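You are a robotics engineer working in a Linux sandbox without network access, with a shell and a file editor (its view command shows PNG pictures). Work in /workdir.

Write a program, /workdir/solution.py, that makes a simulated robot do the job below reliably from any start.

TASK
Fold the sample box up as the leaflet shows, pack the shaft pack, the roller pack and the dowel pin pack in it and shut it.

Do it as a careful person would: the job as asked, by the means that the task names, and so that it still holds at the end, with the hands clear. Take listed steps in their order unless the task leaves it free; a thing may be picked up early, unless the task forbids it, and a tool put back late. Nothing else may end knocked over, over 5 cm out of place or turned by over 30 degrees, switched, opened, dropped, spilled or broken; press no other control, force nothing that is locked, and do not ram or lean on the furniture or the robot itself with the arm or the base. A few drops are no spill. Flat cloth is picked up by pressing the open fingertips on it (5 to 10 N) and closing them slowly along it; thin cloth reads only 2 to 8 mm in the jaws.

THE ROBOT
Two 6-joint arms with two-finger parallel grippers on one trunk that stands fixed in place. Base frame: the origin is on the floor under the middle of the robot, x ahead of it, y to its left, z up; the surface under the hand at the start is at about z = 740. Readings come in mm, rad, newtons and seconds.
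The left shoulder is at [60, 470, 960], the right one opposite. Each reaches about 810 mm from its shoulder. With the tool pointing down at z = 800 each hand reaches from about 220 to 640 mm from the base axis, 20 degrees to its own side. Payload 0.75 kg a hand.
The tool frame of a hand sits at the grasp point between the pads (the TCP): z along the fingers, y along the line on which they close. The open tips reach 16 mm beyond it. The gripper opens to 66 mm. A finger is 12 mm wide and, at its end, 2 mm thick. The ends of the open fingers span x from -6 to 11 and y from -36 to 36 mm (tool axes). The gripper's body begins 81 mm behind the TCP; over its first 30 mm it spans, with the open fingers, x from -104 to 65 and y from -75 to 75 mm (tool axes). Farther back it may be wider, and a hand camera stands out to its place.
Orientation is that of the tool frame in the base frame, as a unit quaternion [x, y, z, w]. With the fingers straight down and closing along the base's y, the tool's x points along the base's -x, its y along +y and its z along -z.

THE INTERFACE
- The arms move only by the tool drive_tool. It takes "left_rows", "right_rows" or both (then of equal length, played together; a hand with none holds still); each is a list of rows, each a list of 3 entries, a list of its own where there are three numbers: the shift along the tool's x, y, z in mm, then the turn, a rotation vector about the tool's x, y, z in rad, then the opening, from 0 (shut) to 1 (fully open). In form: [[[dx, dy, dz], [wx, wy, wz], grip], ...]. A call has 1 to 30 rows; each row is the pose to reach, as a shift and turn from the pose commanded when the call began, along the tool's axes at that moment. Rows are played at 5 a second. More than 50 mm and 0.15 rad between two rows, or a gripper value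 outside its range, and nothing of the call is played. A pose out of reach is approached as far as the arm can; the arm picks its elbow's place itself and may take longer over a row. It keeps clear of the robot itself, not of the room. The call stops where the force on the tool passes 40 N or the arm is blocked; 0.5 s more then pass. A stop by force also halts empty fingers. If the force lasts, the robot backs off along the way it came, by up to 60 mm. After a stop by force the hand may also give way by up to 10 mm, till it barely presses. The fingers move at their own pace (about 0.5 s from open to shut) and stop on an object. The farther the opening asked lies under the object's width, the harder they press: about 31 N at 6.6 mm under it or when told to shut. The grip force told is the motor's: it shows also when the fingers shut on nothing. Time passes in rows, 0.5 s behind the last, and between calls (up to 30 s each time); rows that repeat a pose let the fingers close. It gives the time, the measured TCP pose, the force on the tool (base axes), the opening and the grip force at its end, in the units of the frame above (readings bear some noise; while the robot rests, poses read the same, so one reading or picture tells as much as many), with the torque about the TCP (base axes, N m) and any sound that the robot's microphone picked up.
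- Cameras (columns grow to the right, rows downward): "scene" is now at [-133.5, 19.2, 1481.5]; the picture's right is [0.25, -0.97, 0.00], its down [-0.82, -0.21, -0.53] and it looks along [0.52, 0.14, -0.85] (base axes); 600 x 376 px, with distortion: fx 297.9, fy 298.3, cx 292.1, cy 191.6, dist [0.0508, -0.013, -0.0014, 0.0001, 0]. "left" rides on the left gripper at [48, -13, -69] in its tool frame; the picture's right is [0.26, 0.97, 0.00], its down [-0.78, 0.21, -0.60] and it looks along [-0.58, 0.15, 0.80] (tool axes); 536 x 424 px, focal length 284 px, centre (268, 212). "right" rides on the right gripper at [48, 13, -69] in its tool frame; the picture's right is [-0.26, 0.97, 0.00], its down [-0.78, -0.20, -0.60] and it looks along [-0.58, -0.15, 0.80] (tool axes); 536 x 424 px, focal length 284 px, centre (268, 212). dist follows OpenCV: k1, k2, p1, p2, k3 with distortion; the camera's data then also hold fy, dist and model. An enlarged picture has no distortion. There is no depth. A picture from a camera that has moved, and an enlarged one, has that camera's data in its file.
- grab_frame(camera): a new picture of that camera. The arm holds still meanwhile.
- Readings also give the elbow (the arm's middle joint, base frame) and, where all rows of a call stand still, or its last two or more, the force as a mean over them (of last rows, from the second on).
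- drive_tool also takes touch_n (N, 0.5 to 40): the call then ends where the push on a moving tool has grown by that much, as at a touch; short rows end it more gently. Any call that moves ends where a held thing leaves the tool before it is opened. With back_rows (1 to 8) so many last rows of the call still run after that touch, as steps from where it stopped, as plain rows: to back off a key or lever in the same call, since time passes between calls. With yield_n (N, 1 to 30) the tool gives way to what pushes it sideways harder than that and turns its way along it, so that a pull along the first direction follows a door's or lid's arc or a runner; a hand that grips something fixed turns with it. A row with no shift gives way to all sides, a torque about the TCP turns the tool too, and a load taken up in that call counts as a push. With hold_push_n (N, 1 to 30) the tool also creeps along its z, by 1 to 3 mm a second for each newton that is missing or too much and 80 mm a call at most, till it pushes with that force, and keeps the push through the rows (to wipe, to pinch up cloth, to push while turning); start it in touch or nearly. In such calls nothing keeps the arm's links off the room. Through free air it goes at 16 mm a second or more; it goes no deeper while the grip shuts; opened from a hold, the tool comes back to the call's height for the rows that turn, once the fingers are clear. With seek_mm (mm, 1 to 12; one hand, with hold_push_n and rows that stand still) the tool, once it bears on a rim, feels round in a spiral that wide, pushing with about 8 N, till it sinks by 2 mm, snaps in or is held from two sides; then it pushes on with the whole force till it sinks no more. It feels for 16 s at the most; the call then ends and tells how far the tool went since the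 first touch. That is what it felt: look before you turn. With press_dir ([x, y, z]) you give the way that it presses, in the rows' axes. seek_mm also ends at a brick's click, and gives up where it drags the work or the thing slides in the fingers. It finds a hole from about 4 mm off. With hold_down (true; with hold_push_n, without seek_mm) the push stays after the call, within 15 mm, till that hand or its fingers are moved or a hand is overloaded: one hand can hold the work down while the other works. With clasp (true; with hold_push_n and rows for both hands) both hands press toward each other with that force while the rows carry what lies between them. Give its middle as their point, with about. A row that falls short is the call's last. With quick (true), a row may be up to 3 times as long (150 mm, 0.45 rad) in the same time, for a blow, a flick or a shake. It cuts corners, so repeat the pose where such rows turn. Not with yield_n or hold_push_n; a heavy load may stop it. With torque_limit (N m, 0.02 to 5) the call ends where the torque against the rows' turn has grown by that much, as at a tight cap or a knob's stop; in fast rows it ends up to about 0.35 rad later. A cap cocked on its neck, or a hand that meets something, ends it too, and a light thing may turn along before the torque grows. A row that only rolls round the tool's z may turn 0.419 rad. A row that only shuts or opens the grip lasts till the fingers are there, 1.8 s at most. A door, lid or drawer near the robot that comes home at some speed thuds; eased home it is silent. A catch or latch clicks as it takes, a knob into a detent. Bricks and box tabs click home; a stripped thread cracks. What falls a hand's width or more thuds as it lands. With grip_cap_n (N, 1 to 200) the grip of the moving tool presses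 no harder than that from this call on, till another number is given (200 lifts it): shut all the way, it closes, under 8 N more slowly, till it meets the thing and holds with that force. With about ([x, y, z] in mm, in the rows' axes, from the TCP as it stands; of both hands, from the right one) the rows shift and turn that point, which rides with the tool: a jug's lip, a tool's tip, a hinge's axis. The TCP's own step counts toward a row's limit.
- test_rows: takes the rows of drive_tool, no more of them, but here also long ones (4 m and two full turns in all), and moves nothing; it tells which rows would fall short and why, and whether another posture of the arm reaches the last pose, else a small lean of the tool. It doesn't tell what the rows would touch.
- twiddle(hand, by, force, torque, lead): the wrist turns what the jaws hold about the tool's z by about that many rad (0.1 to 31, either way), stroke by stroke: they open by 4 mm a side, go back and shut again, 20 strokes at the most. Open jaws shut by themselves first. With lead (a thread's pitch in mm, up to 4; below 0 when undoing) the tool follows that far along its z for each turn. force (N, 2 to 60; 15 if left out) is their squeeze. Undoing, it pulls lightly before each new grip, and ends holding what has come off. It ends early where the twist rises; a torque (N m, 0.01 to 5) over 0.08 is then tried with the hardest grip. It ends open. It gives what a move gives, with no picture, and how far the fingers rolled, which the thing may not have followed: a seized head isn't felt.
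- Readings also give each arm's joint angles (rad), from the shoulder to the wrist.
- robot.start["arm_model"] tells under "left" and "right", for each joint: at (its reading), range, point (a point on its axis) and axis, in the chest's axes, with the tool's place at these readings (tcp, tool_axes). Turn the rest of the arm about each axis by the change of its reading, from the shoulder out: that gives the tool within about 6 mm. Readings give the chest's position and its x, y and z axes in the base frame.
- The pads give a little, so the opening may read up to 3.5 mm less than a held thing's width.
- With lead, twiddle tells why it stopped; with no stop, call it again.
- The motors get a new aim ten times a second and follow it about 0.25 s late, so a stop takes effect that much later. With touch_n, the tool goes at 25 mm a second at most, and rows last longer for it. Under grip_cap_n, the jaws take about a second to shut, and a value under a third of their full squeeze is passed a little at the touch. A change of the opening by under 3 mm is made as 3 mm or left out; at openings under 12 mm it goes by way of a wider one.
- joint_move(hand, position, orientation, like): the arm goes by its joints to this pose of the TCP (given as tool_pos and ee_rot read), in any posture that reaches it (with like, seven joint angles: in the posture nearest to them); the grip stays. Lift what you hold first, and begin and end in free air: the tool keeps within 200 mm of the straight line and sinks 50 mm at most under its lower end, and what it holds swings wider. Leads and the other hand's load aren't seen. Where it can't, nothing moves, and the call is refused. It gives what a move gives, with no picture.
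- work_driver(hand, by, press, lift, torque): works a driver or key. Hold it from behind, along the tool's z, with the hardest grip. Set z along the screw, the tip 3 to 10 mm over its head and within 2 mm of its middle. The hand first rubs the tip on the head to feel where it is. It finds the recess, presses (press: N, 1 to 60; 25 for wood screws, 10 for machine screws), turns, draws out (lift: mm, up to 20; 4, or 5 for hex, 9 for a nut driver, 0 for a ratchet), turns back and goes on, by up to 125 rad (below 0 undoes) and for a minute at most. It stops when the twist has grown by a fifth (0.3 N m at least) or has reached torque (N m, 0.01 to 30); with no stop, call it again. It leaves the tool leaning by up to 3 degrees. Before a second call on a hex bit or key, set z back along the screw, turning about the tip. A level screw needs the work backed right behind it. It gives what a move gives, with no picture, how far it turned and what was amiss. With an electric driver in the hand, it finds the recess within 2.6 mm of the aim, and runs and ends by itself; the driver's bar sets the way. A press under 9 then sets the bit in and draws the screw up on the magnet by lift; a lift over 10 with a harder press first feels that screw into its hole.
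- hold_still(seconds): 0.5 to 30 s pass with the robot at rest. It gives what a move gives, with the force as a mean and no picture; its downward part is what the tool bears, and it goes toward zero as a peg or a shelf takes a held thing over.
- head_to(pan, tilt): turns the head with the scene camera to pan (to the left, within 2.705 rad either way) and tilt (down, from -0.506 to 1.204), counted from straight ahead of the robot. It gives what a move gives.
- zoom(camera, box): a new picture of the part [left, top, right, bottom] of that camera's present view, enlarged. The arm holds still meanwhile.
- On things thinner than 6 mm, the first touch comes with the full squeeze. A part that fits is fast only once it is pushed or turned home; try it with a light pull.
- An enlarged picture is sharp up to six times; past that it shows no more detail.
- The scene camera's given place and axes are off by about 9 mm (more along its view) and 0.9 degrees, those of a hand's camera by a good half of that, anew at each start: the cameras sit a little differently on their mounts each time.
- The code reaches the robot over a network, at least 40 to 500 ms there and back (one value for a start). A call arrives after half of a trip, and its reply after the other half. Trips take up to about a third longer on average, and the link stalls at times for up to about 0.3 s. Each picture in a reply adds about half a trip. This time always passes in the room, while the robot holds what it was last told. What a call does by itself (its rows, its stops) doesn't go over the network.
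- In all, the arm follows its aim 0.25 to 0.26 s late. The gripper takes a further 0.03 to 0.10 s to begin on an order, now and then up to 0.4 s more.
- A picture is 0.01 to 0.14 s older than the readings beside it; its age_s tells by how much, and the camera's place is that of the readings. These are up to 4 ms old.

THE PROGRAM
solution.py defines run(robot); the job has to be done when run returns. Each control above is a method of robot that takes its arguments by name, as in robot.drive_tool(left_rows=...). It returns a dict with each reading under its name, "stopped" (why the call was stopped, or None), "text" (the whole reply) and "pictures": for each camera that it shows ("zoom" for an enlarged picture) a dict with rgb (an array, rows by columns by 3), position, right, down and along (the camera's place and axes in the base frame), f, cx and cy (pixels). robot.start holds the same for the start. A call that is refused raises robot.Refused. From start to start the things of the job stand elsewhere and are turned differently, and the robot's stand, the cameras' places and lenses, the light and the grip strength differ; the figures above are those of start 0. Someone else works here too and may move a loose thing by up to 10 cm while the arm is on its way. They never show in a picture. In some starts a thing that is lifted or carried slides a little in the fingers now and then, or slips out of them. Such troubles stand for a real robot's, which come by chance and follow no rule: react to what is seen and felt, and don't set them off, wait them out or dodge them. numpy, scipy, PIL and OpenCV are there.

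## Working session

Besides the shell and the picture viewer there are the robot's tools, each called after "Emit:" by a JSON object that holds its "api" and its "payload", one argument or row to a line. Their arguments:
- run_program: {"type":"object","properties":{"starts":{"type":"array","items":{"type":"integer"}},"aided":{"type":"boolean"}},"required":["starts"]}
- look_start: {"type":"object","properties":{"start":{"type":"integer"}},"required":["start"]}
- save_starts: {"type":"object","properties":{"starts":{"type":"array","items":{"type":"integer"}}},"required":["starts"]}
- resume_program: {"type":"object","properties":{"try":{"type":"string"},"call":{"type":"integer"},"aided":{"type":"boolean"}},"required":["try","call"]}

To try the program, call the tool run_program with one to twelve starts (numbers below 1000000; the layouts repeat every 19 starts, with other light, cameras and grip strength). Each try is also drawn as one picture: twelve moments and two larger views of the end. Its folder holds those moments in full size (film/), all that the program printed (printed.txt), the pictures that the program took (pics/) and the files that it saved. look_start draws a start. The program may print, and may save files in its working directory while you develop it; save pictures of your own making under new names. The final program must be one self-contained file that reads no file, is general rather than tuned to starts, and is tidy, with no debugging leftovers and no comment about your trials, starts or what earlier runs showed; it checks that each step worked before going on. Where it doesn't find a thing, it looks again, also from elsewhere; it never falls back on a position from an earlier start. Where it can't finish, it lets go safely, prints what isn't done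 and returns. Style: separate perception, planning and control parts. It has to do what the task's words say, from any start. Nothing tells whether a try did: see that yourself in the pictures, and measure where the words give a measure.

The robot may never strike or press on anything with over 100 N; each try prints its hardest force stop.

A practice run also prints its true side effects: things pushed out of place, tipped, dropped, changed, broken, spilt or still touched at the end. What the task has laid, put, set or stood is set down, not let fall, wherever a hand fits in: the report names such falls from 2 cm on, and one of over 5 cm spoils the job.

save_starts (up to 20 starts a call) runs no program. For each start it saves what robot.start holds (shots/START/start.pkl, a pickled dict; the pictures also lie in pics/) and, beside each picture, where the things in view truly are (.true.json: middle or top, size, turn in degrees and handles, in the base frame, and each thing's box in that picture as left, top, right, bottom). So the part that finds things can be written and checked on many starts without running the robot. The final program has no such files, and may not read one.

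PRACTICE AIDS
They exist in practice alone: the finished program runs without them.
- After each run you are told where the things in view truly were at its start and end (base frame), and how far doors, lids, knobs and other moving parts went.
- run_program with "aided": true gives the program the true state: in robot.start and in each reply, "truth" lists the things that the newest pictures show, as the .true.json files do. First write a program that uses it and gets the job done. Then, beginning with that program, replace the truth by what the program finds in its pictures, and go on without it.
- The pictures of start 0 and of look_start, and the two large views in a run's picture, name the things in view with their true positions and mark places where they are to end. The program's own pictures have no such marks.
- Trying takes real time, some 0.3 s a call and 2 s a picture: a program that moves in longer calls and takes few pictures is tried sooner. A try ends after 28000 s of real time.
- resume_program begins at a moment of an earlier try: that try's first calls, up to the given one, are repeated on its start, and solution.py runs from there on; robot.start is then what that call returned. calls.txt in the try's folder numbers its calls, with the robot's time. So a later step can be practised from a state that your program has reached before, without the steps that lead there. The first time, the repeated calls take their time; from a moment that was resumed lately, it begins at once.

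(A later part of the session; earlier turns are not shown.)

```bash
cd /workdir && cat src/vision.py src/eyes.py
```

```text
class Camera:
    """A picture with its lens and its pose (camera frame: x right, y down, z along the view)."""

    def __init__(self, picture):
        self.rgb = picture["rgb"]
        axes = np.column_stack([picture["right"], picture["down"], picture["along"]])
        self.T = pose(Rotation.from_matrix(axes).as_matrix(), picture["position"])
        self.f = np.array([picture["f"], picture.get("fy", picture["f"])])
        self.c = np.array([picture["cx"], picture["cy"]])
        self.dist = picture.get("dist")
        self.size = np.array(self.rgb.shape[1::-1])
        smooth = cv2.GaussianBlur(self.rgb.astype(np.float32), (0, 0), 0.7)
        self.brown = smooth[..., 0] - smooth[..., 2]
        self.blocked = np.zeros(self.rgb.shape[:2], np.uint8)

    def pixels(self, q):
        """Pixels of points given in the camera frame."""
        n = q[..., :2] / np.maximum(q[..., 2:], 1.0)
        if self.dist is not None:
            k1, k2, p1, p2, k3 = self.dist
            x, y = n[..., 0], n[..., 1]
            r2 = np.minimum(x * x + y * y, 2.5)
            g = 1 + k1 * r2 + k2 * r2 ** 2 + k3 * r2 ** 3
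            n = np.stack([x * g + 2 * p1 * x * y + p2 * (r2 + 2 * x * x), y * g + p1 * (r2 + 2 * y * y) + 2 * p2 * x * y], -1)
        return n * self.f + self.c - 0.5

    def project(self, points, T=None):
        return self.pixels(apply(inv(self.T if T is None else T), points))

    def block(self, q, grow):
        """Marks the outline of a convex body (corners in the camera frame) as hiding what lies behind it."""
        q = np.asarray(q, float)
        near = 8.0
        front, rear = q[q[:, 2] >= near], q[q[:, 2] < near]
        if not len(front):
            return
        cuts = [a + (b - a) * (a[2] - near) / (a[2] - b[2]) for a in front for b in rear]
        hull = cv2.convexHull(np.clip(self.pixels(np.vstack([front] + cuts)), -2e4, 2e4).astype(np.int32))
        cv2.fillConvexPoly(self.blocked, hull, 1)
        cv2.polylines(self.blocked, [hull], True, 1, 2 * int(grow) + 1)


def sample(image, px):
    px = np.asarray(px, np.float32)
    return cv2.remap(image, px[..., 0], px[..., 1], cv2.INTER_LINEAR, borderMode=cv2.BORDER_REPLICATE)


def finger_corners(side, opening):
    rings = ((16, -5, 7, 0, 2), (-39, -23, 25, 4, 27), (-56, -30, 31, 6, 30), (-81, -24, 24, 6, 30))
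    return np.array([(x, side * (opening / 2 + y), z) for z, x0, x1, y0, y1 in rings for x in (x0, x1) for y in (y0, y1)], float)


def cuboid(x0, x1, y0, y1, z0, z1):
    return np.array([(x, y, z) for x in (x0, x1) for y in (y0, y1) for z in (z0, z1)], float)


HAND_BODY = [cuboid(-22, 22, -80, 80, -111, -81), cuboid(-30, 30, -28, 28, -215, -111), cuboid(-108, -25, -24, 24, -152, -92),
             cuboid(30, 66, -28, 28, -95, -55)]


def delta(x):
    return pose(rot(x[3:6]), x[:3])


def edge_strength(brown, px, normal, reach, width):
    """How much the card's colour ends at each offset along the normals: rows of values from 0 to 1."""
    offsets = np.arange(-reach - width, reach + width + 0.01, 0.5)
    along = normal[:, ::-1] * [1, -1]
    spots = px[:, None] + offsets[None, :, None] * normal[:, None]
    profile = sum(sample(brown, spots + k * along[:, None]) for k in (-1.5, 0, 1.5)) / 3
    n = int(2 * width)
    total = np.cumsum(np.pad(profile, ((0, 0), (1, 0))), 1)
    means = (total[:, n:] - total[:, :-n]) / n
    inside, outside = means[:, :-n - 1], means[:, n + 1:]
    return offsets[n:-n], np.clip((inside - outside) / (np.abs(inside) + 14), 0, 1) * np.clip(inside / 18, 0, 1)


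def visible_rim(cam, T, frames):
    """The rim samples that the camera (at T in the box frame) sees: their indices and places on the flat blank."""
    F = np.array(list(frames.values()))[RIM_INDEX]
    eye = T[:3, 3]
    middle = np.einsum("nij,nj->ni", F[:, :3, :3], RIM_POINT + [0, 0, CARD / 2]) + F[:, :3, 3]
    view = eye - middle
    facing = (view * F[:, :3, 2]).sum(1) / np.linalg.norm(view, axis=1)
    flat = RIM_POINT + np.outer(facing > 0, [0, 0, CARD])
    points = np.einsum("nij,nj->ni", F[:, :3, :3], flat) + F[:, :3, 3]
    q = apply(inv(T), points)
    px = cam.pixels(q)
    ok = (np.abs(facing) > 0.12) & (q[:, 2] > 25) & (px > 3).all(1) & (px < cam.size - 4).all(1)
    index = np.flatnonzero(ok)
    index = index[cam.blocked[px[index, 1].astype(int), px[index, 0].astype(int)] == 0]
    index = index[~hidden_by_card(eye, points[index], RIM_PANEL[index], frames)]
    return index, flat[index]


def rim_pixels(cam, T, frames, index, flat):
    F = np.array(list(frames.values()))[RIM_INDEX[index]]
    return cam.project(np.einsum("nij,nj->ni", F[:, :3, :3], flat) + F[:, :3, 3], T)


def fit_rim(cam, state, root, scales=(5, 3, 2, 1.3, 1.0, 1.0)):
    """Fits y (prior: zero, covariance root @ root.T) so that the model's rim meets the card's edges in the picture.

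    state(y) gives the camera's pose in the box frame and the crease angles."""
    size = len(root)
    unit_steps = np.linalg.norm(root, axis=1) * 0.01
    z = np.zeros(size)
    for scale in (None,) + tuple(scales):
        y = root @ z
        T, angles = state(y)
        frames = fold(angles)
        index, flat = visible_rim(cam, T, frames)
        if len(index) < 8:
            return None
        px = rim_pixels(cam, T, frames, index, flat)
        along = rim_pixels(cam, T, frames, index, flat + RIM_ALONG[index]) - px
        out = rim_pixels(cam, T, frames, index, flat + RIM_OUT[index]) - px
        length = np.linalg.norm(along, axis=1, keepdims=True) + 1e-9
        normal = along[:, ::-1] * [1, -1] / length
        normal *= np.sign((normal * out).sum(1, keepdims=True))
        share = np.minimum(length[:, 0] * 1.25, 1.0)
        columns = []
        for k, h in enumerate(unit_steps):
            moved, bent = state(y + np.eye(size)[k] * h)
            nudged = rim_pixels(cam, moved, frames if bent == angles else fold(bent), index, flat)
            columns.append(((nudged - px) * normal).sum(1) / h)
        J = np.column_stack(columns) @ root
        if scale is None:
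            reach = int(np.clip(2.5 * np.percentile(np.linalg.norm(J, axis=1), 90), 12, 80))
            z = search_rim(J, share, *edge_strength(cam.brown, px, normal, reach, 2.5))
            continue
        offsets, strength = edge_strength(cam.brown, px, normal, math.ceil(3 * scale), 1.5 if scale < 3 else 2.5)
        step = np.zeros(size)
        for _ in range(5):
            p = strength ** 3 * np.exp(-0.5 * ((offsets - (J @ step)[:, None]) / scale) ** 2)
            mass = p.sum(1)
            target = (p * offsets).sum(1) / (mass + 1e-9)
            hit = share * mass / (mass + 0.02)
            H = J.T @ (J * hit[:, None]) / (2 * scale ** 2) + np.eye(size)
            step = np.linalg.solve(H, J.T @ (hit * target) / (2 * scale ** 2) - z)
        z = z + step
    owners = RIM_PANEL[index]
    return dict(y=root @ z, cov=root @ np.linalg.inv(H) @ root.T, surprise=float(z @ z), score=hit.sum() / share.sum(), count=hit.sum(),
                panels={n: (hit[owners == n].sum(), share[owners == n].sum()) for n in set(owners)})


def search_rim(J, share, offsets, strength):
    """Evolves random guesses (in units of the prior's spread) toward the best overall match."""
    size, rng = J.shape[1], np.random.default_rng(0)
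    guesses = np.vstack([np.zeros(size), rng.normal(size=(1500, size))])
    rows = np.arange(len(J))
    for blur in (12, 8, 5, 3, 2):
        kernel = np.exp(-0.5 * (np.arange(-4 * blur, 4 * blur + 1) / (2.0 * blur)) ** 2)
        wide = np.pad(strength, ((0, 0), (4 * blur, 4 * blur)))
        field = np.max([wide[:, k:k + len(offsets)] * w for k, w in list(enumerate(kernel))[::max(1, blur // 3)]], 0)
        field[:, [0, -1]] = 0
        columns = np.clip(np.round((guesses @ J.T - offsets[0]) * 2).astype(int), 0, len(offsets) - 1)
        merit = np.minimum(field, 0.5)[rows, columns] @ share - 0.25 * (guesses ** 2).sum(1)
        best = guesses[np.argsort(-merit)[:40]]
        width = np.linalg.cholesky(np.linalg.inv(J.T @ J / len(J) / (0.7 * blur) ** 2 * size / 2 + 4 * np.eye(size)))
        guesses = np.vstack([best, best[rng.integers(0, 40, 900) * rng.integers(0, 41, 900) // 40] + rng.normal(size=(900, size)) @ width.T])
    return best[0]


CREASES = [n for n in PANELS if n != "base" and not n.startswith("tab")]


class World:
    """One Kalman filter over the box's pose, its creases, the arms' joint offsets and the cameras' mounts."""

    BOX, SCENE = slice(0, 6), slice(6, 12)
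    ARM = {"left": slice(12, 25), "right": slice(25, 38)}
    FOLDS = slice(38, 38 + len(CREASES))

    def __init__(self):
        arm = [0.012, 0.012, 0.012, 0.035, 0.035, 0.045] + [4.0] * 3 + [0.007] * 3 + [0.004]
        spread = [300, 300, 0.1, 2e-4, 2e-4, 1.0] + [7, 7, 10, 0.012, 0.012, 0.012] + arm + arm + [0.05] * len(CREASES)
        self.x = np.zeros(len(spread))
        self.P = np.diag(np.square(spread))
        self.x[2] = TABLE

    def box(self, x=None):
        x = self.x if x is None else x
        return pose(rot(UP * x[5]) @ rot([x[3], x[4], 0]), x[:3])

    def yaw(self):
        return math.degrees(self.x[5])

    def angles(self, x=None):
        return dict(zip(CREASES, (self.x if x is None else x)[self.FOLDS].tolist()))

    def frame(self, panel):
        return self.box() @ fold(self.angles())[panel]

    def sigma(self, crease):
        k = self.FOLDS.start + CREASES.index(crease)
        return math.sqrt(self.P[k, k])

    def reset(self, k, value, spread):
        self.x[k] = value
        self.P[k, :] = self.P[:, k] = 0
        self.P[k, k] = spread ** 2

    def expect(self, **creases):
        """Sets what is believed of creases that were moved: name=(degrees, spread)."""
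        for name, (value, spread) in creases.items():
            self.reset(self.FOLDS.start + CREASES.index(name), value, spread)

    def place(self, T, mm, degrees):
        """Sets what is believed of the box's pose after it may have moved."""
        for k, value, spread in ((0, T[0, 3], mm), (1, T[1, 3], mm), (5, math.atan2(T[1, 0], T[0, 0]), math.radians(degrees))):
            self.reset(k, value, spread)

    def joint_error(self, hand, q, x=None):
        """What has to be added to the joint readings to get the true angles."""
        p = (self.x if x is None else x)[self.ARM[hand]]
        error = p[:6].copy()
        error[1] += p[12] * (0.75 * math.sin(q[1] + CRANK) + 0.35 * math.sin(q[1] + q[2]) - 0.85)
        return error

    def tool(self, hand, q, read, x=None):
        """True tool pose from the joint angles and the tool pose that were read."""
        return forward(hand, q + self.joint_error(hand, q, x))[0] @ inv(forward(hand, q)[0]) @ read

    def camera(self, cam, x=None):
        x = self.x if x is None else x
        if cam.hand is None:
            return cam.T @ delta(x[self.SCENE])
        return self.tool(cam.hand, cam.q, cam.T, x) @ delta(x[self.ARM[cam.hand]][6:12])

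    def see_box(self, cam, least=0.4):
        """Fits the box in a picture and takes the result in, if enough of the rim was found."""
        T0, angles = inv(self.box()) @ self.camera(cam), self.x[self.FOLDS].copy()
        free = np.flatnonzero(np.diag(self.P)[self.FOLDS] > 0.01)

        def observed(x):
            D = inv(T0) @ inv(self.box(x)) @ self.camera(cam, x)
            return np.r_[D[:3, 3], rotvec(D[:3, :3]), (x[self.FOLDS] - angles)[free]]

        def state(y):
            bent = angles.copy()
            bent[free] += y[6:]
            return T0 @ delta(y), dict(zip(CREASES, bent.tolist()))

        H = self.jacobian(observed)
        noise = [0.5] * 3 + [0.0015] * 3 if cam.hand else [0.3] * 3 + [0.0004] * 3
        S = H @ self.P @ H.T + np.diag(np.square(noise + [0.3] * len(free)))
        fit = fit_rim(cam, state, np.linalg.cholesky(S))
        if fit is None or fit["score"] < least or fit["count"] < 12:
            return None
        K = self.P @ H.T @ np.linalg.inv(S)
        self.x = self.x + K @ fit["y"]
        self.P = self.P - K @ (S - fit["cov"]) @ K.T
        self.P = (self.P + self.P.T) / 2
        return fit

    def jacobian(self, function):
        base = function(self.x)
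        return np.column_stack([(function(self.x + step) - base) / 1e-4 for step in np.eye(len(self.x)) * 1e-4])


class Eyes:
    """Takes pictures and hands them to the world's filter."""

    def __init__(self, robot, world, control):
        self.robot, self.world, self.control = robot, world, control

    def picture(self, name, box=None):
        reply = self.robot.zoom(camera=name, box=box) if box else self.robot.grab_frame(camera=name)
        return self.prepare(name, reply["pictures"]["zoom" if box else name])

    def prepare(self, name, picture):
        cam = Camera(picture)
        cam.hand = None if name == "scene" else name
        cam.q = None if name == "scene" else self.control.arms[name].q.copy()
        to_camera = inv(self.world.camera(cam))
        for hand, arm in self.control.arms.items():
            tool = to_camera @ self.control.tool(hand)
            grow = cam.f[0] * (0.035 if hand == name else 0.012)
            for side in (1, -1):
                cam.block(apply(tool, finger_corners(side, arm.width)), grow)
            if hand != name:
                for body in HAND_BODY:
                    cam.block(apply(tool, body), grow)
                elbow, wrist = forward(hand, arm.q)[1][2:4]
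                for a, b in ((SHOULDER[hand], elbow), (elbow, wrist)):
                    cam.block(apply(to_camera, np.vstack([p + cuboid(-32, 32, -32, 32, -32, 32) for p in (a, b)])), grow)
        if name == "scene":
            cam.block(apply(to_camera, cuboid(-60, 142, -600, 600, 890, 915)), 3)
        return cam

    def look(self, name, box=None, tag=''):
        cam = self.picture(name, box)
        W = self.world
        fit = W.see_box(cam)
        draw_fit(cam, inv(W.box()) @ W.camera(cam), W.angles(), f'fit{self.robot.n:03d}_{name}.png')
        print(f"  #{self.robot.n} {tag} {name}", 'NOFIT' if fit is None else f"s={fit['score']:.2f} n={fit['count']:.0f} z={fit['surprise']:.0f}", np.round(W.x[:2], 1), f'{W.yaw():.1f}',
              ' '.join(f"{k}={v:.0f}" + (f"~{W.sigma(k):.0f}" if W.sigma(k) > 1.5 else '') for k, v in W.angles().items() if abs(v) > 1), '| T', self.robot.tell())
        return fit

    def scene_zoom(self, centre, radius):
        c = self.scene
        x, y = c.project(np.asarray(centre, float))
        s = c.f[0] * radius / apply(inv(c.T), centre)[2]
        s = min(s, 280)
        x, y = np.clip(x, s, 600 - s), np.clip(y, s * 0.627, 376 - s * 0.627)
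        return [int(x - s), int(y - s * 0.627), int(x + s), int(y + s * 0.627)]
```

```bash
cd /workdir && cat src/plan.py src/job.py src/dev.py exp.py exp_head.py exp_lift.py
```

```text
WORK = (388.0, 55.0, 5.0)


def view_pose(target, R, height):
    """Tool pose with these axes whose camera looks at the target from this height above it."""
    look = R @ np.array([-0.58, 0, 0.8])
    return tool_at(target - look * height / -look[2], R, (48, 0, -69))


def on_table(x, y, yaw):
    return pose(rot(UP * math.radians(yaw)), (x, y, TABLE))


def pressing(point, R):
    """Tool pose whose fingertips stand on a point with their lowest corners."""
    return tool_at(np.add(point, UP * (6 * abs(R[2, 0]) + abs(R[2, 1]))), R)


def raised(T, mm):
    return shift(0, 0, mm) @ T


def backed(T, mm):
    return T @ shift(0, 0, -mm)


def crease_frame(panel, along):
    """Frame on a crease of the flat blank, this far from its middle: x toward the free edge, z up."""
    p = PANELS[panel]
    out = np.cross(UP, p.axis)
    out = out * np.sign(out[:2] @ (p.outline.mean(0) - p.crease[:2]))
    return pose(np.column_stack([out, np.cross(UP, out), UP]), p.crease + np.abs(np.cross(UP, out)) * along)


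def reach_of(panel):
    """Distance from a panel's crease to its free edge."""
    return float(apply(inv(crease_frame(panel, 0)), np.pad(PANELS[panel].outline, ((0, 0), (0, 1))))[:, 0].max())


def spoke(degrees):
    """Direction of a panel folded by this angle, in its crease frame."""
    return np.array([math.cos(math.radians(degrees)), 0.0, math.sin(math.radians(degrees))])


class Fork:
    """The open hand astride a crease: the inner finger toward the base, the outer one toward the free edge."""

    def __init__(self, frame, R):
        self.frame, self.R = frame, frame[:3, :3].T @ R
        self.side = np.sign(self.R[0, 1])

    def finger(self, which, width=OPEN):
        """Tool point of the inner (-1) or the outer (1) fingertip."""
        return np.array([6 * np.sign(round(-self.R[2, 0], 2)), which * self.side * width / 2, TIP])

    def pose(self, which, point, tilt=0.0, width=OPEN):
        """Tool pose with that fingertip at a point of the crease frame, turned about the crease by tilt."""
        return self.frame @ tool_at(point, rot(-Y_AXIS * math.radians(tilt)) @ self.R, self.finger(which, width))

    def tilt(self, T):
        """How far the line from the inner to the outer fingertip rises (degrees)."""
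        return math.degrees(math.asin(self.side * self.frame[:3, 2] @ T[:3, 1]))

    def direction(self, vector):
        return self.frame[:3, :3] @ vector


def pinch_lift_path(fork, length, anchor, angle, press):
    """Turns the hand about the inner fingertip while the outer one carries the free edge up."""
    path = []
    for a in np.linspace(0, angle, 7)[1:]:
        span = length * spoke(a) - spoke(a + 90) - anchor * (1, 0, 1)
        width = np.linalg.norm(span)
        tilt = math.degrees(math.atan2(span[2], span[0]))
        path.append(Step(fork.pose(-1, anchor + UP * 2 * spoke(tilt)[2], tilt, width), force=-press * UP, at=fork.finger(-1, width)))
    return path


def push_point(length, angle, depth):
    """Where an upright fingertip has to be for a panel to lean on it at this angle."""
    edge = length * spoke(angle) - CARD / 2 * spoke(angle + 90)
    height = edge[2] - depth
    x = edge[0] - 0.1 * depth
    if angle > 80:
        x = max(x, (height * spoke(angle)[0] + CARD / 2) / spoke(angle)[2])
    return np.array([x, 0, height])


def push_over_path(fork, length, start, end, force, depth=12.0):
    """The outer finger follows the free edge round the crease."""
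    angles = np.linspace(start, end, max(2, int(abs(end - start) / 10) + 2))
    return [Step(fork.pose(1, push_point(length, a, depth)), force=fork.direction(force * (spoke(max(a, 70) + 90) if a > start else 0 * UP)), at=fork.finger(1))
            for a in angles]


class Job:
    def __init__(self, robot):
        self.robot, self.world, self.memo = robot, World(), {}
        self.control = Control(robot, self.world)
        self.eyes = Eyes(robot, self.world, self.control)

    def at(self, u, v, z):
        return apply(self.world.box(), (u, v, z))

    def axes(self, azimuth, tilt=0.0, roll=0.0):
        return aim(azimuth + self.world.yaw(), tilt, roll)

    def moved(self, mm, degrees):
        self.world.place(self.world.box(), mm, degrees)

    def press(self, force, **places):
        """Sets the open fingertips of each hand on the card at its pose and presses."""
        C = self.control
        for hand, T in places.items():
            C.jump(hand, raised(T, 85))
        C.play({h: [Step(raised(T, 15), OPEN)] for h, T in places.items()})
        C.play({h: [T, Step(force=-force * UP, at=(0, 0, TIP))] for h, T in places.items()}, step=6, hold=1)
        show(C, 'press', *places)

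    def lift_off(self, *hands, mm=85):
        C = self.control
        C.play({h: [Step(force=np.zeros(3)), raised(C.goal(h), 10), raised(C.goal(h), mm)] for h in hands})

    def drag(self, goal, force, *hands):
        """Slides the box under the pressing hands to a new pose."""
        C, start = self.control, self.world.box()
        grips = {h: inv(start) @ C.goal(h) for h in hands}
        felt = {h: apply(inv(start) @ C.tool(h), (0, 0, TIP)) for h in hands}
        paths = {}
        for h in hands:
            poses = [blend(start, goal, t) @ grips[h] for t in np.linspace(0, 1, 5)]
            paths[h] = [Step(b, force=force * (0.25 * unit(b[:3, 3] - a[:3, 3] + 1e-6) - UP)) for a, b in zip(poses, poses[1:])]
        C.play(paths, step=10, spin=0.04, hold=1)
        show(C, 'dragged', *hands)
        for h in hands:
            C.settle(h, within=3, tries=2, level=True)
        C.play({h: [Step(pose(C.goal(h)[:3, :3], np.append(C.tool(h)[:2, 3], C.goal(h)[2, 3])), force=-force * UP)] for h in hands})
        show(C, 'drag end', *hands)
        self.world.place(goal, 8, 3)

    def fork(self, panel, along, R):
        parent = self.world.frame(PANELS[panel].parent)
        return Fork(parent @ crease_frame(panel, along), R)

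    def pinch_lift(self, hand, panel, fork, angle=48, press=20):
        C, length = self.control, reach_of(panel)
        anchor, tilt = np.array([-min(OPEN - length - 4, 13), 0, CARD / 2]), -3.3
        T = fork.pose(-1, anchor, tilt)
        A = lambda s=-1: apply(inv(fork.frame) @ C.tool(hand), fork.finger(s, C.arms[hand].width))
        say = lambda t: print(f'{t} t={C.reply["clock"]} tilt={fork.tilt(C.tool(hand)):.1f} A={A()} B={A(1)} w={C.arms[hand].width} g={C.reply[hand+"_grasp_force"]} F={C.arms[hand].force}')
        C.jump(hand, raised(T, 85))
        C.go(hand, Step(raised(T, 15), OPEN))
        C.go(hand, T, Step(force=-press * UP, at=fork.finger(-1, 50)), step=5, hold=1)
        for _ in range(3):
            say('down')
            anchor[:2] = A()[:2]
            if fork.tilt(C.tool(hand)) < -2.3:
                break
            tilt -= fork.tilt(C.tool(hand)) + 3.0
            C.go(hand, fork.pose(-1, anchor, tilt), hold=1)
        width = min(length - anchor[0] - 1, OPEN)
        C.go(hand, Step(fork.pose(-1, anchor, tilt, width), 0), hold=2, grip_cap_n=11)
        say('pinched')
        anchor[:2] = A()[:2]
        C.go(hand, Step(fork.pose(-1, anchor, -2.6, C.arms[hand].width), at=fork.finger(-1, width)), hold=1, grip_cap_n=7)
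        say('unloaded')
        C.go(hand, *pinch_lift_path(fork, length, anchor, angle, press), spin=0.1)
        say('lifted')
        held = C.arms[hand].width > length - 10
        C.go(hand, Step(width=OPEN, force=np.zeros(3)), raised(C.goal(hand), 5), hold=1, grip_cap_n=200)
        C.go(hand, raised(C.goal(hand), 50))
        self.moved(4, 2)
        self.world.expect(**{panel: (angle - 22, 10) if held else (5, 8)})
        return held
import pickle, time, builtins, base64, zlib, traceback
_f=open('log.txt','w')
def print(*a,**k): builtins.print(*a,**k,file=_f,flush=True)
np.set_printoptions(suppress=True,linewidth=200,precision=2)
TN={'left side':'sideL','right side':'sideR','left front ear':'earFL','right front ear':'earFR','left back ear':'earBL','right back ear':'earBR','front wall':'front','wall top':'top','inner wall':'inner','back wall':'back','lid':'lid','lid flap':'flap','left lid wing':'wingL','right lid wing':'wingR'}
class Spy:
    def __init__(s,robot): s.r=robot; s.n=0; s.start=robot.start; s.Refused=robot.Refused; s.truth={}; s.note(robot.start)
    def note(s,r):
        if r.get('truth') and r.get('pictures'):
            s.fresh={t['name'].replace('sample box ',''):t for t in r['truth']}; s.truth.update(s.fresh)
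    def __getattr__(s,name):
        def f(**kw):
            try: r=getattr(s.r,name)(**kw)
            finally: s.n+=1
            s.note(r)
            ex=[(k,v) for k,v in r.items() if not k.startswith(('left_','right_','text','truth','chest','head','pictures','stopped','clock','left joints','right joints','stops so far','taken'))]
            if r.get('stopped'): ex.append(r['stopped'])
            if ex and name not in('zoom','test_rows'): print('   EXTRA',s.n,ex)
            return r
        return f
    def tell(s):
        t=getattr(s,'fresh',{}); b=t.get('sample box',{})
        return f"{b.get('centre')} {b.get('yaw')} {b.get('tilt')} "+' '.join(f"{TN.get(k,k)}={v['now']:.0f}" for k,v in t.items() if 'now' in v and abs(v['now'])>0.5)
def felt(C,h):
    a=C.arms[h]; qc=joints_near(h,a.command,a.q)
    tau=(qc+lag(a.q,a.way)-a.q)*STIFFNESS; w=1/np.array([0.12,1.5,1.0,0.4,0.4,0.1])
    return np.linalg.lstsq(levers(h,a.q,a.step.at)*w[:,None],tau*w,rcond=None)[0]
def show(C,tag,*hands):
    for h in hands or HANDS:
        a=C.arms[h];T=C.tool(h);Bi=inv(C.world.box());R=Bi[:3,:3]
        w=np.degrees(rotvec(T[:3,:3]@C.goal(h)[:3,:3].T))
        print(f"#{C.robot.n} {tag} {h[0]} t={C.reply['clock']} tip={np.round(apply(Bi@T,[0,0,TIP]),1)} d={np.round(R@C.miss(h),1)} a={np.round(R@w,1)} F={np.round(R@a.force,0)} f={np.round(R@felt(C,h),1)} w={a.width} g={C.reply[h+'_grasp_force']}")
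LAGS=[]
def _logged(fn,kind):
    def g(self,*a,**k):
        fn(self,*a,**k)
        for h in ([a[0]] if kind=='jump' else a[0]):
            m=self.arms[h]; LAGS.append((self.robot.n,kind,h,joints_near(h,m.command,m.q),m.q,m.way,m.wanted,m.step.force,m.force,m.trim,self.reply[h+'_ft_force'],self.reply[h+'_ft_torque']))
    return g
Control.jump=_logged(Control.jump,'jump'); Control.play=_logged(Control.play,'play')
def draw_fit(cam,T,angles,name=None,up=1):
    im=cv2.resize(cam.rgb,None,fx=up,fy=up,interpolation=cv2.INTER_CUBIC).copy()
    fr=fold(angles); idx,flat=visible_rim(cam,T,fr)
    for p in rim_pixels(cam,T,fr,idx,flat): cv2.circle(im,tuple(np.round((p+0.5)*up-0.5).astype(int).tolist()),1,(0,255,0),-1)
    cs,_=cv2.findContours(cv2.resize(cam.blocked,None,fx=up,fy=up),cv2.RETR_LIST,cv2.CHAIN_APPROX_SIMPLE); cv2.drawContours(im,cs,-1,(255,0,0),1)
    if name: cv2.imwrite(name,im[:,:,::-1])
    return im
def tile(ims,name,cols=3,scale=1):
    h=max(i.shape[0] for i in ims);w=max(i.shape[1] for i in ims)
    ims=[np.pad(i,((0,h-i.shape[0]),(0,w-i.shape[1]),(0,0))) for i in ims]
    while len(ims)%cols: ims.append(0*ims[0])
    W=np.vstack([np.hstack(ims[i:i+cols]) for i in range(0,len(ims),cols)])
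    cv2.imwrite(name,cv2.resize(W,None,fx=scale,fy=scale,interpolation=cv2.INTER_AREA)[:,:,::-1])
def _plain(o):
    if isinstance(o,Step): return ('Step',vars(o))
    return o
def checkpoint(J,name):
    C=J.control
    st=dict(n=C.robot.n,name=name,world=dict(vars(J.world)),arms={h:{k:_plain(v) for k,v in vars(a).items()} for h,a in C.arms.items()},memo=J.memo)
    pickle.dump(st,open(f'ck_{name}.pkl','wb')); pickle.dump(LAGS,open('lags.pkl','wb')); print(f'== checkpoint {name} call {C.robot.n} t={C.reply.get("clock")}')
def restore(J,blob):
    st=pickle.loads(zlib.decompress(base64.b64decode(blob))); C=J.control
    vars(J.world).update(st['world']); C.robot.n=st['n']; J.memo=st['memo']
    for h,d in st['arms'].items():
        d['step']=Step(**d['step'][1]); vars(C.arms[h]).update(d)
    return st['name']
def run_stages(robot,stages):
    J=Job(Spy(robot)); done=restore(J,RESUME) if RESUME else None
    try:
        for f in stages:
            if done:
                if f.__name__==done: done=None
                continue
            f(J); checkpoint(J,f.__name__)
    except Exception:
        print(traceback.format_exc()); show(J.control,'fail'); pickle.dump(LAGS,open('lags.pkl','wb'))
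def afresh(J):
    C,W=J.control,J.world
    C.take(J.robot.start)
    for h in HANDS: C.restart(h,round(C.arms[h].width))
    J.eyes.picture('scene'); t=J.robot.truth; b=t['sample box']
    W.place(pose(rot(UP*math.radians(b['yaw'])),b['centre']),4,1); W.expect(**{TN[k]:(v['now'],2) for k,v in t.items() if 'now' in v and k in TN})
def calib(J):
    W,C,E,robot=J.world,J.control,J.eyes,J.robot
    b=robot.truth['sample box']; W.place(pose(rot(UP*math.radians(b['yaw'])),b['centre']),5,1)
    C.jump('right',tool_at([330,-300,950],aim(30,0)))
    for az,tilt,roll,u,v in ((-30,0,0,40,0),(-30,-15,-70,40,100),(-60,25,90,0,0),(20,10,20,100,130),(-110,20,0,30,-60),(-30,-20,30,40,40)):
        T=view_pose(J.at(u,v,0),aim(az,tilt,roll),210)
        if margin('left',T)<0.05 or T[0,3]<260: print('skip',az,T[:3,3]);continue
        C.jump('left',T); E.look('left')
    C.jump('left',tool_at([330,330,950],aim(-30,0)))
    for az,tilt,roll,u,v in ((50,0,0,110,-90),(90,10,30,30,-100),(60,25,-90,90,-100),(110,20,0,30,0),(70,30,-30,110,30),(70,0,0,40,-60)):
        T=view_pose(J.at(u,v,0),aim(az,tilt,roll),200)
        if margin('right',T)<0.05 or T[0,3]<260: print('skip',az,T[:3,3]);continue
        C.jump('right',T); E.look('right')
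    C.jump('right',tool_at([360,-250,950],aim(70,20)))
    for h in HANDS: print(W.x[W.ARM[h]],np.sqrt(np.diag(W.P))[W.ARM[h]])
def drag(J):
    W,C,E=J.world,J.control,J.eyes
    goal=on_table(*WORK)
    J.press(5,left=pressing(J.at(0,190,CARD),J.axes(-90)),right=pressing(J.at(0,-160,CARD),J.axes(90,30)))
    J.drag(goal,5,'left','right')
    J.lift_off('left','right',mm=100);E.look('left');E.look('right')
    C.jump('left',view_pose(J.at(0,0,0),J.axes(-90,0),220));E.look('left')

def unfold(J):
    W,C,E=J.world,J.control,J.eyes
    afresh(J)
    fork=J.fork('sideR',40,J.axes(-90,15))
    P=lambda a:fork.pose(-1,40*spoke(a)+4*spoke(a+90),0,0)
    C.jump('left',raised(P(130),80));C.go('left',Step(width=0),hold=2)
    for end in (60,30,5):
        C.go('left',raised(P(135),40),P(135));C.go('left',*[P(a) for a in np.linspace(135,end,10)],step=8,hold=1);C.settle('left');E.picture('left');print(J.robot.tell())
        C.go('left',*[P(a) for a in np.linspace(end,135,10)],step=8,hold=1);E.picture('left');print('rest',J.robot.tell())
def run(robot): run_stages(robot,[calib,drag,unfold])
def calib(J):
    W,C,E,robot=J.world,J.control,J.eyes,J.robot
    b=robot.truth['sample box']; W.place(pose(rot(UP*math.radians(b['yaw'])),b['centre']),5,1)
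    C.jump('right',tool_at([330,-300,950],aim(30,0)))
    for az,tilt,roll,u,v in ((-30,0,0,40,0),(-30,-15,-70,40,100),(-60,25,90,0,0),(20,10,20,100,130),(-110,20,0,30,-60),(-30,-20,30,40,40)):
        T=view_pose(J.at(u,v,0),aim(az,tilt,roll),210)
        if margin('left',T)<0.05 or T[0,3]<260: print('skip',az,T[:3,3]);continue
        C.jump('left',T); E.look('left')
    C.jump('left',tool_at([330,330,950],aim(-30,0)))
    for az,tilt,roll,u,v in ((50,0,0,110,-90),(90,10,30,30,-100),(60,25,-90,90,-100),(110,20,0,30,0),(70,30,-30,110,30),(70,0,0,40,-60)):
        T=view_pose(J.at(u,v,0),aim(az,tilt,roll),200)
        if margin('right',T)<0.05 or T[0,3]<260: print('skip',az,T[:3,3]);continue
        C.jump('right',T); E.look('right')
    C.jump('right',tool_at([360,-250,950],aim(70,20)))
    for h in HANDS: print(W.x[W.ARM[h]],np.sqrt(np.diag(W.P))[W.ARM[h]])
def drag(J):
    W,C,E=J.world,J.control,J.eyes
    goal=on_table(*WORK)
    J.press(5,left=pressing(J.at(0,190,CARD),J.axes(-90)),right=pressing(J.at(0,-160,CARD),J.axes(90,30)))
    J.drag(goal,5,'left','right')
    J.lift_off('left','right',mm=100);E.look('left');E.look('right')
    C.jump('left',view_pose(J.at(0,0,0),J.axes(-90,0),220));E.look('left')
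def calib(J):
    W,C,E,robot=J.world,J.control,J.eyes,J.robot
    b=robot.truth['sample box']; W.place(pose(rot(UP*math.radians(b['yaw'])),b['centre']),5,1)
    C.jump('right',tool_at([330,-300,950],aim(30,0)))
    for az,tilt,roll,u,v in ((-30,0,0,40,0),(-30,-15,-70,40,100),(-60,25,90,0,0),(20,10,20,100,130),(-110,20,0,30,-60),(-30,-20,30,40,40)):
        T=view_pose(J.at(u,v,0),aim(az,tilt,roll),210)
        if margin('left',T)<0.05 or T[0,3]<260: print('skip',az,T[:3,3]);continue
        C.jump('left',T); E.look('left')
    C.jump('left',tool_at([330,330,950],aim(-30,0)))
    for az,tilt,roll,u,v in ((50,0,0,110,-90),(90,10,30,30,-100),(60,25,-90,90,-100),(110,20,0,30,0),(70,30,-30,110,30),(70,0,0,40,-60)):
        T=view_pose(J.at(u,v,0),aim(az,tilt,roll),200)
        if margin('right',T)<0.05 or T[0,3]<260: print('skip',az,T[:3,3]);continue
        C.jump('right',T); E.look('right')
    C.jump('right',tool_at([360,-250,950],aim(70,20)))
    for h in HANDS: print(W.x[W.ARM[h]],np.sqrt(np.diag(W.P))[W.ARM[h]])
def drag(J):
    W,C,E=J.world,J.control,J.eyes
    goal=on_table(335,40,3)
    J.press(5,left=pressing(J.at(0,190,CARD),J.axes(-90)),right=pressing(J.at(0,-160,CARD),J.axes(90,30)))
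    J.drag(goal,5,'left','right')
    J.lift_off('left','right',mm=100);E.look('left');E.look('right')
    C.jump('left',view_pose(J.at(0,0,0),J.axes(-90,0),220));E.look('left')

def edge_of(length,a): return length*spoke(a)-1.5*spoke(a+90)
def stick(length,anchor,s,tilt):
    best=min(np.arange(-5,130,0.25),key=lambda a:abs((edge_of(length,a)-anchor)@spoke(tilt+90)-s))
    return best,(edge_of(length,best)-anchor)@spoke(tilt)-0.096*s
def stroke(J,hand,panel,R,along,press=22,cap=7,end=36,dip=-2.9,spin=0.14,length=None,crease=None,quick=False):
    W,C,E=J.world,J.control,J.eyes
    fork=J.fork(crease or panel,along,R); length=length or reach_of(panel); a0=W.angles()[panel]
    anchor=np.array([max(length+3.5-OPEN,-15),0,1.5]);tilt=-1.0
    A=lambda s=-1: apply(inv(fork.frame)@C.tool(hand),fork.finger(s,C.arms[hand].width))
    say=lambda t: print(f'{t} t={fork.tilt(C.tool(hand)):.1f} A={A().round(1)} B={A(1).round(1)} w={C.arms[hand].width} g={C.reply[hand+"_grasp_force"]}')
    T=fork.pose(-1,anchor,tilt)
    C.jump(hand,raised(T,70)); C.go(hand,Step(raised(T,12),OPEN)); C.settle(hand,1.0,level=True)
    C.go(hand,T,Step(force=-press*UP,at=fork.finger(-1,64)),step=5,hold=1)
    anchor[:2]=A()[:2];print(panel,cap,quick,anchor)
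    w=min(length-anchor[0]-0.3,OPEN)
    C.go(hand,Step(fork.pose(-1,anchor,tilt,w),w-8),hold=3,grip_cap_n=cap);say('pinched')
    anchor[:2]=A()[:2];w=C.arms[hand].width
    C.go(hand,Step(fork.pose(-1,anchor,dip,w)),hold=0);say('dipped')
    path=[]
    for t in np.linspace(dip,end,3 if quick else 6)[1:]:
        a,w=stick(length,anchor*(1,0,1),-2,t)
        path.append(Step(fork.pose(-1,anchor+UP*2*spoke(t)[2],t,w),w-8,-press*UP,fork.finger(-1,w)))
    C.go(hand,*path,spin=spin);say(f'lift {a} {w:.1f}')
    C.go(hand,Step(force=np.zeros(3)),raised(C.goal(hand),3),Step(width=OPEN),backed(C.goal(hand),25),raised(backed(C.goal(hand),25),40),grip_cap_n=200)
    J.moved(3,2);W.expect(**{panel:(8,8)});E.look(hand)
def tries(J,hand,panel,*a,**k):
    for cap in (7,9,5):
        stroke(J,hand,panel,*a,cap=cap,**k)
        if J.world.angles()[panel]>5: break
def sides(J):
    W,C,E=J.world,J.control,J.eyes
    C.jump('right',tool_at([360,-250,900],aim(80,30)))
    tries(J,'left','sideR',J.axes(-90),35)
    tries(J,'left','wingR',J.axes(-90),225)
    tries(J,'left','flap',J.axes(0),0)
def drag2(J):
    W,C,E=J.world,J.control,J.eyes
    J.press(5,left=pressing(J.at(0,190,CARD),J.axes(-90)),right=pressing(J.at(0,-50,CARD),J.axes(90,40)))
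    J.drag(on_table(425,40,0),5,'left','right')
    J.lift_off('left','right',mm=100);E.look('right');C.jump('right',tool_at([360,-250,900],aim(80,30)))
    C.jump('left',view_pose(J.at(0,0,0),J.axes(-90,0),220));E.look('left')
def sides2(J):
    tries(J,'left','sideL',J.axes(-90),35)
    tries(J,'left','wingL',J.axes(-90),225)
def run(robot): run_stages(robot,[calib,drag,sides,drag2,sides2])
```

Emit:
{"api": "resume_program", "payload": {
  "try": "runs/021_start10",
  "call": 188,
  "aided": true
}}

```text
start 10: the program ran to its end; ended at 350 s after 14 calls; force stops 1, the hardest at 40 N; side effects: none; picture: runs/026_start10/film.png
truly, at the start (base frame, mm): sample box middle [347.0, 102.0, 741.0], turned -10.0 degrees; shaft pack middle [576.0, -216.0, 752.0], turned 97.0 degrees; sample box inside top [348.0, 104.0, 743.0], turned -10.0 degrees; roller pack middle [481.0, -209.0, 754.0], turned 160.0 degrees; dowel pin pack middle [258.0, -245.0, 750.0], turned -124.0 degrees; sample box back wall middle [366.0, 209.0, 741.0], turned to -0.0 degrees (shut 90.0, open 0.0); sample box left side middle [226.0, 124.0, 741.0], turned to 0.0 degrees (shut 90.0, open 0.0); sample box front wall middle [328.0, -4.0, 741.0], turned to -0.0 degrees (shut 90.0, open 0.0); sample box right side middle [469.0, 81.0, 741.0], turned to 0.0 degrees (shut 90.0, open 0.0); sample box left back ear middle [245.0, 229.0, 741.0], turned to 0.0 degrees (shut 90.0, open 0.0); sample box wall top middle [323.0, -34.0, 741.0], turned to -0.0 degrees (shut 90.0, open 0.0); sample box left front ear middle [207.0, 18.0, 741.0], turned to -0.0 degrees (shut 90.0, open 0.0); sample box right back ear middle [487.0, 187.0, 741.0], turned to 0.0 degrees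 (shut 90.0, open 0.0); sample box inner wall middle [318.0, -63.0, 741.0], turned to -0.0 degrees (shut 90.0, open 0.0); sample box right front ear middle [450.0, -25.0, 741.0], turned to -0.0 degrees (shut 90.0, open 0.0); sample box lid middle [384.0, 310.0, 741.0], turned to 0.0 degrees (shut 90.0, open 0.0)
truly, at the end (base frame, mm): sample box middle [361.0, 63.0, 742.0], turned 0.0 degrees; shaft pack middle [576.0, -216.0, 752.0], turned 97.0 degrees; sample box inside top [361.0, 65.0, 743.0], turned 0.0 degrees; roller pack middle [481.0, -209.0, 754.0], turned 160.0 degrees; dowel pin pack middle [258.0, -245.0, 750.0], turned -124.0 degrees; sample box front wall middle [361.0, -45.0, 742.0], turned to 0.0 degrees (shut 90.0, open 0.0); sample box right side middle [461.0, 64.0, 768.0], turned to 82.1 degrees (shut 90.0, open 0.0); sample box right back ear middle [477.0, 166.0, 765.0], turned to -34.9 degrees (shut 90.0, open 0.0); sample box wall top middle [362.0, -75.0, 742.0], turned to -0.0 degrees (shut 90.0, open 0.0); sample box inner wall middle [362.0, -104.0, 742.0], turned to 0.0 degrees (shut 90.0, open 0.0); sample box left front ear middle [238.0, -45.0, 742.0], turned to 0.0 degrees (shut 90.0, open 0.0); sample box back wall middle [360.0, 172.0, 742.0], turned to 0.1 degrees (shut 90.0, open 0.0); sample box left side middle [238.0, 63.0, 742.0], turned to 0.0 degrees (shut 90.0, open 0.0); sample box right front ear middle [479.0, -38.0, 765.0], turned to -37.8 degrees (shut 90.0, open 0.0); sample box right lid wing middle [472.0, 278.0, 742.0], turned to 0.0 degrees (shut 90.0, open 0.0); sample box lid middle [360.0, 275.0, 742.0], turned to -0.0 degrees (shut 90.0, open 0.0)
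truly, parts that move: sample box back wall turns from 90 (shut) to 0 (open) degrees: -0 at the start, -0 to 0.1 on the way, 0.1 at the end; sample box left side turns from 90 (shut) to 0 (open) degrees: 0 at the start, 0 to 0 on the way, 0 at the end; sample box front wall turns from 90 (shut) to 0 (open) degrees: -0 at the start, -0 to -0 on the way, 0 at the end; sample box right side turns from 90 (shut) to 0 (open) degrees: 0 at the start, 0 to 160.9 on the way, 82.1 at the end; sample box left back ear turns from 90 (shut) to 0 (open) degrees: 0 at the start, 0 to 0 on the way, 0 at the end; sample box wall top turns from 90 (shut) to 0 (open) degrees: -0 at the start, -0 to -0 on the way, -0 at the end; sample box left front ear turns from 90 (shut) to 0 (open) degrees: -0 at the start, -0 to -0 on the way, 0 at the end; sample box right back ear turns from 90 (shut) to 0 (open) degrees: 0 at the start, -77.7 to 0.1 on the way, -34.9 at the end
```

```bash
cd /workdir && cat runs/026_start10/log.txt
```

```text
[344.0, 65.0, 742.0] 6.0 0 sideR=82 earBR=-38 earFR=-41
rest [344.0, 65.0, 741.0] 6.0 0 sideR=83 earBR=-38 earFR=-41
   EXTRA 55 ['stopped in row 2 (left hand): the force on the tool passed its limit at 40 N (the readings are from after the stop); the commanded pose is now the measured one']
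Traceback (most recent call last):
  File "solution.py", line 945, in run_stages
    f(J); checkpoint(J,f.__name__)
    ~^^^
  File "solution.py", line 985, in unfold
    C.go('left',raised(P(135),40),P(135));C.go('left',*[P(a) for a in np.linspace(135,end,10)],step=8,hold=1);C.settle('left');E.picture('left');print(J.robot.tell())
                                                                                                              ~~~~~~~~^^^^^^^^
  File "solution.py", line 599, in settle
    self.go(hand, Step(), hold=1, trimmed=True)
    ~~~~~~~^^^^^^^^^^^^^^^^^^^^^^^^^^^^^^^^^^^^
  File "solution.py", line 584, in go
    self.play({hand: path}, **options)
    ~~~~~~~~~^^^^^^^^^^^^^^^^^^^^^^^^^
  File "solution.py", line 907, in g
    fn(self,*a,**k)
    ~~^^^^^^^^^^^^^
  File "solution.py", line 617, in play
    raise Stopped(trouble)
<run_path>.Stopped: stopped in row 2 (left hand): the force on the tool passed its limit at 40 N (the readings are from after the stop); the commanded pose is now the measured one

#55 fail l t=349.9 tip=[120.8  19.3  40.8] d=[0. 0. 0.] a=[0. 0. 0.] F=[-0. -1. -0.] f=[-2.1  2.2 -3.3] w=0.0 g=0.1
#55 fail r t=349.9 tip=[-11.4 -71.2   9.4] d=[12.9 -7.8  1.2] a=[-0.   0.  -2.2] F=[-2. -1.  1.] f=[ -1.7   0.9 -11.6] w=66.1 g=0.1
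```

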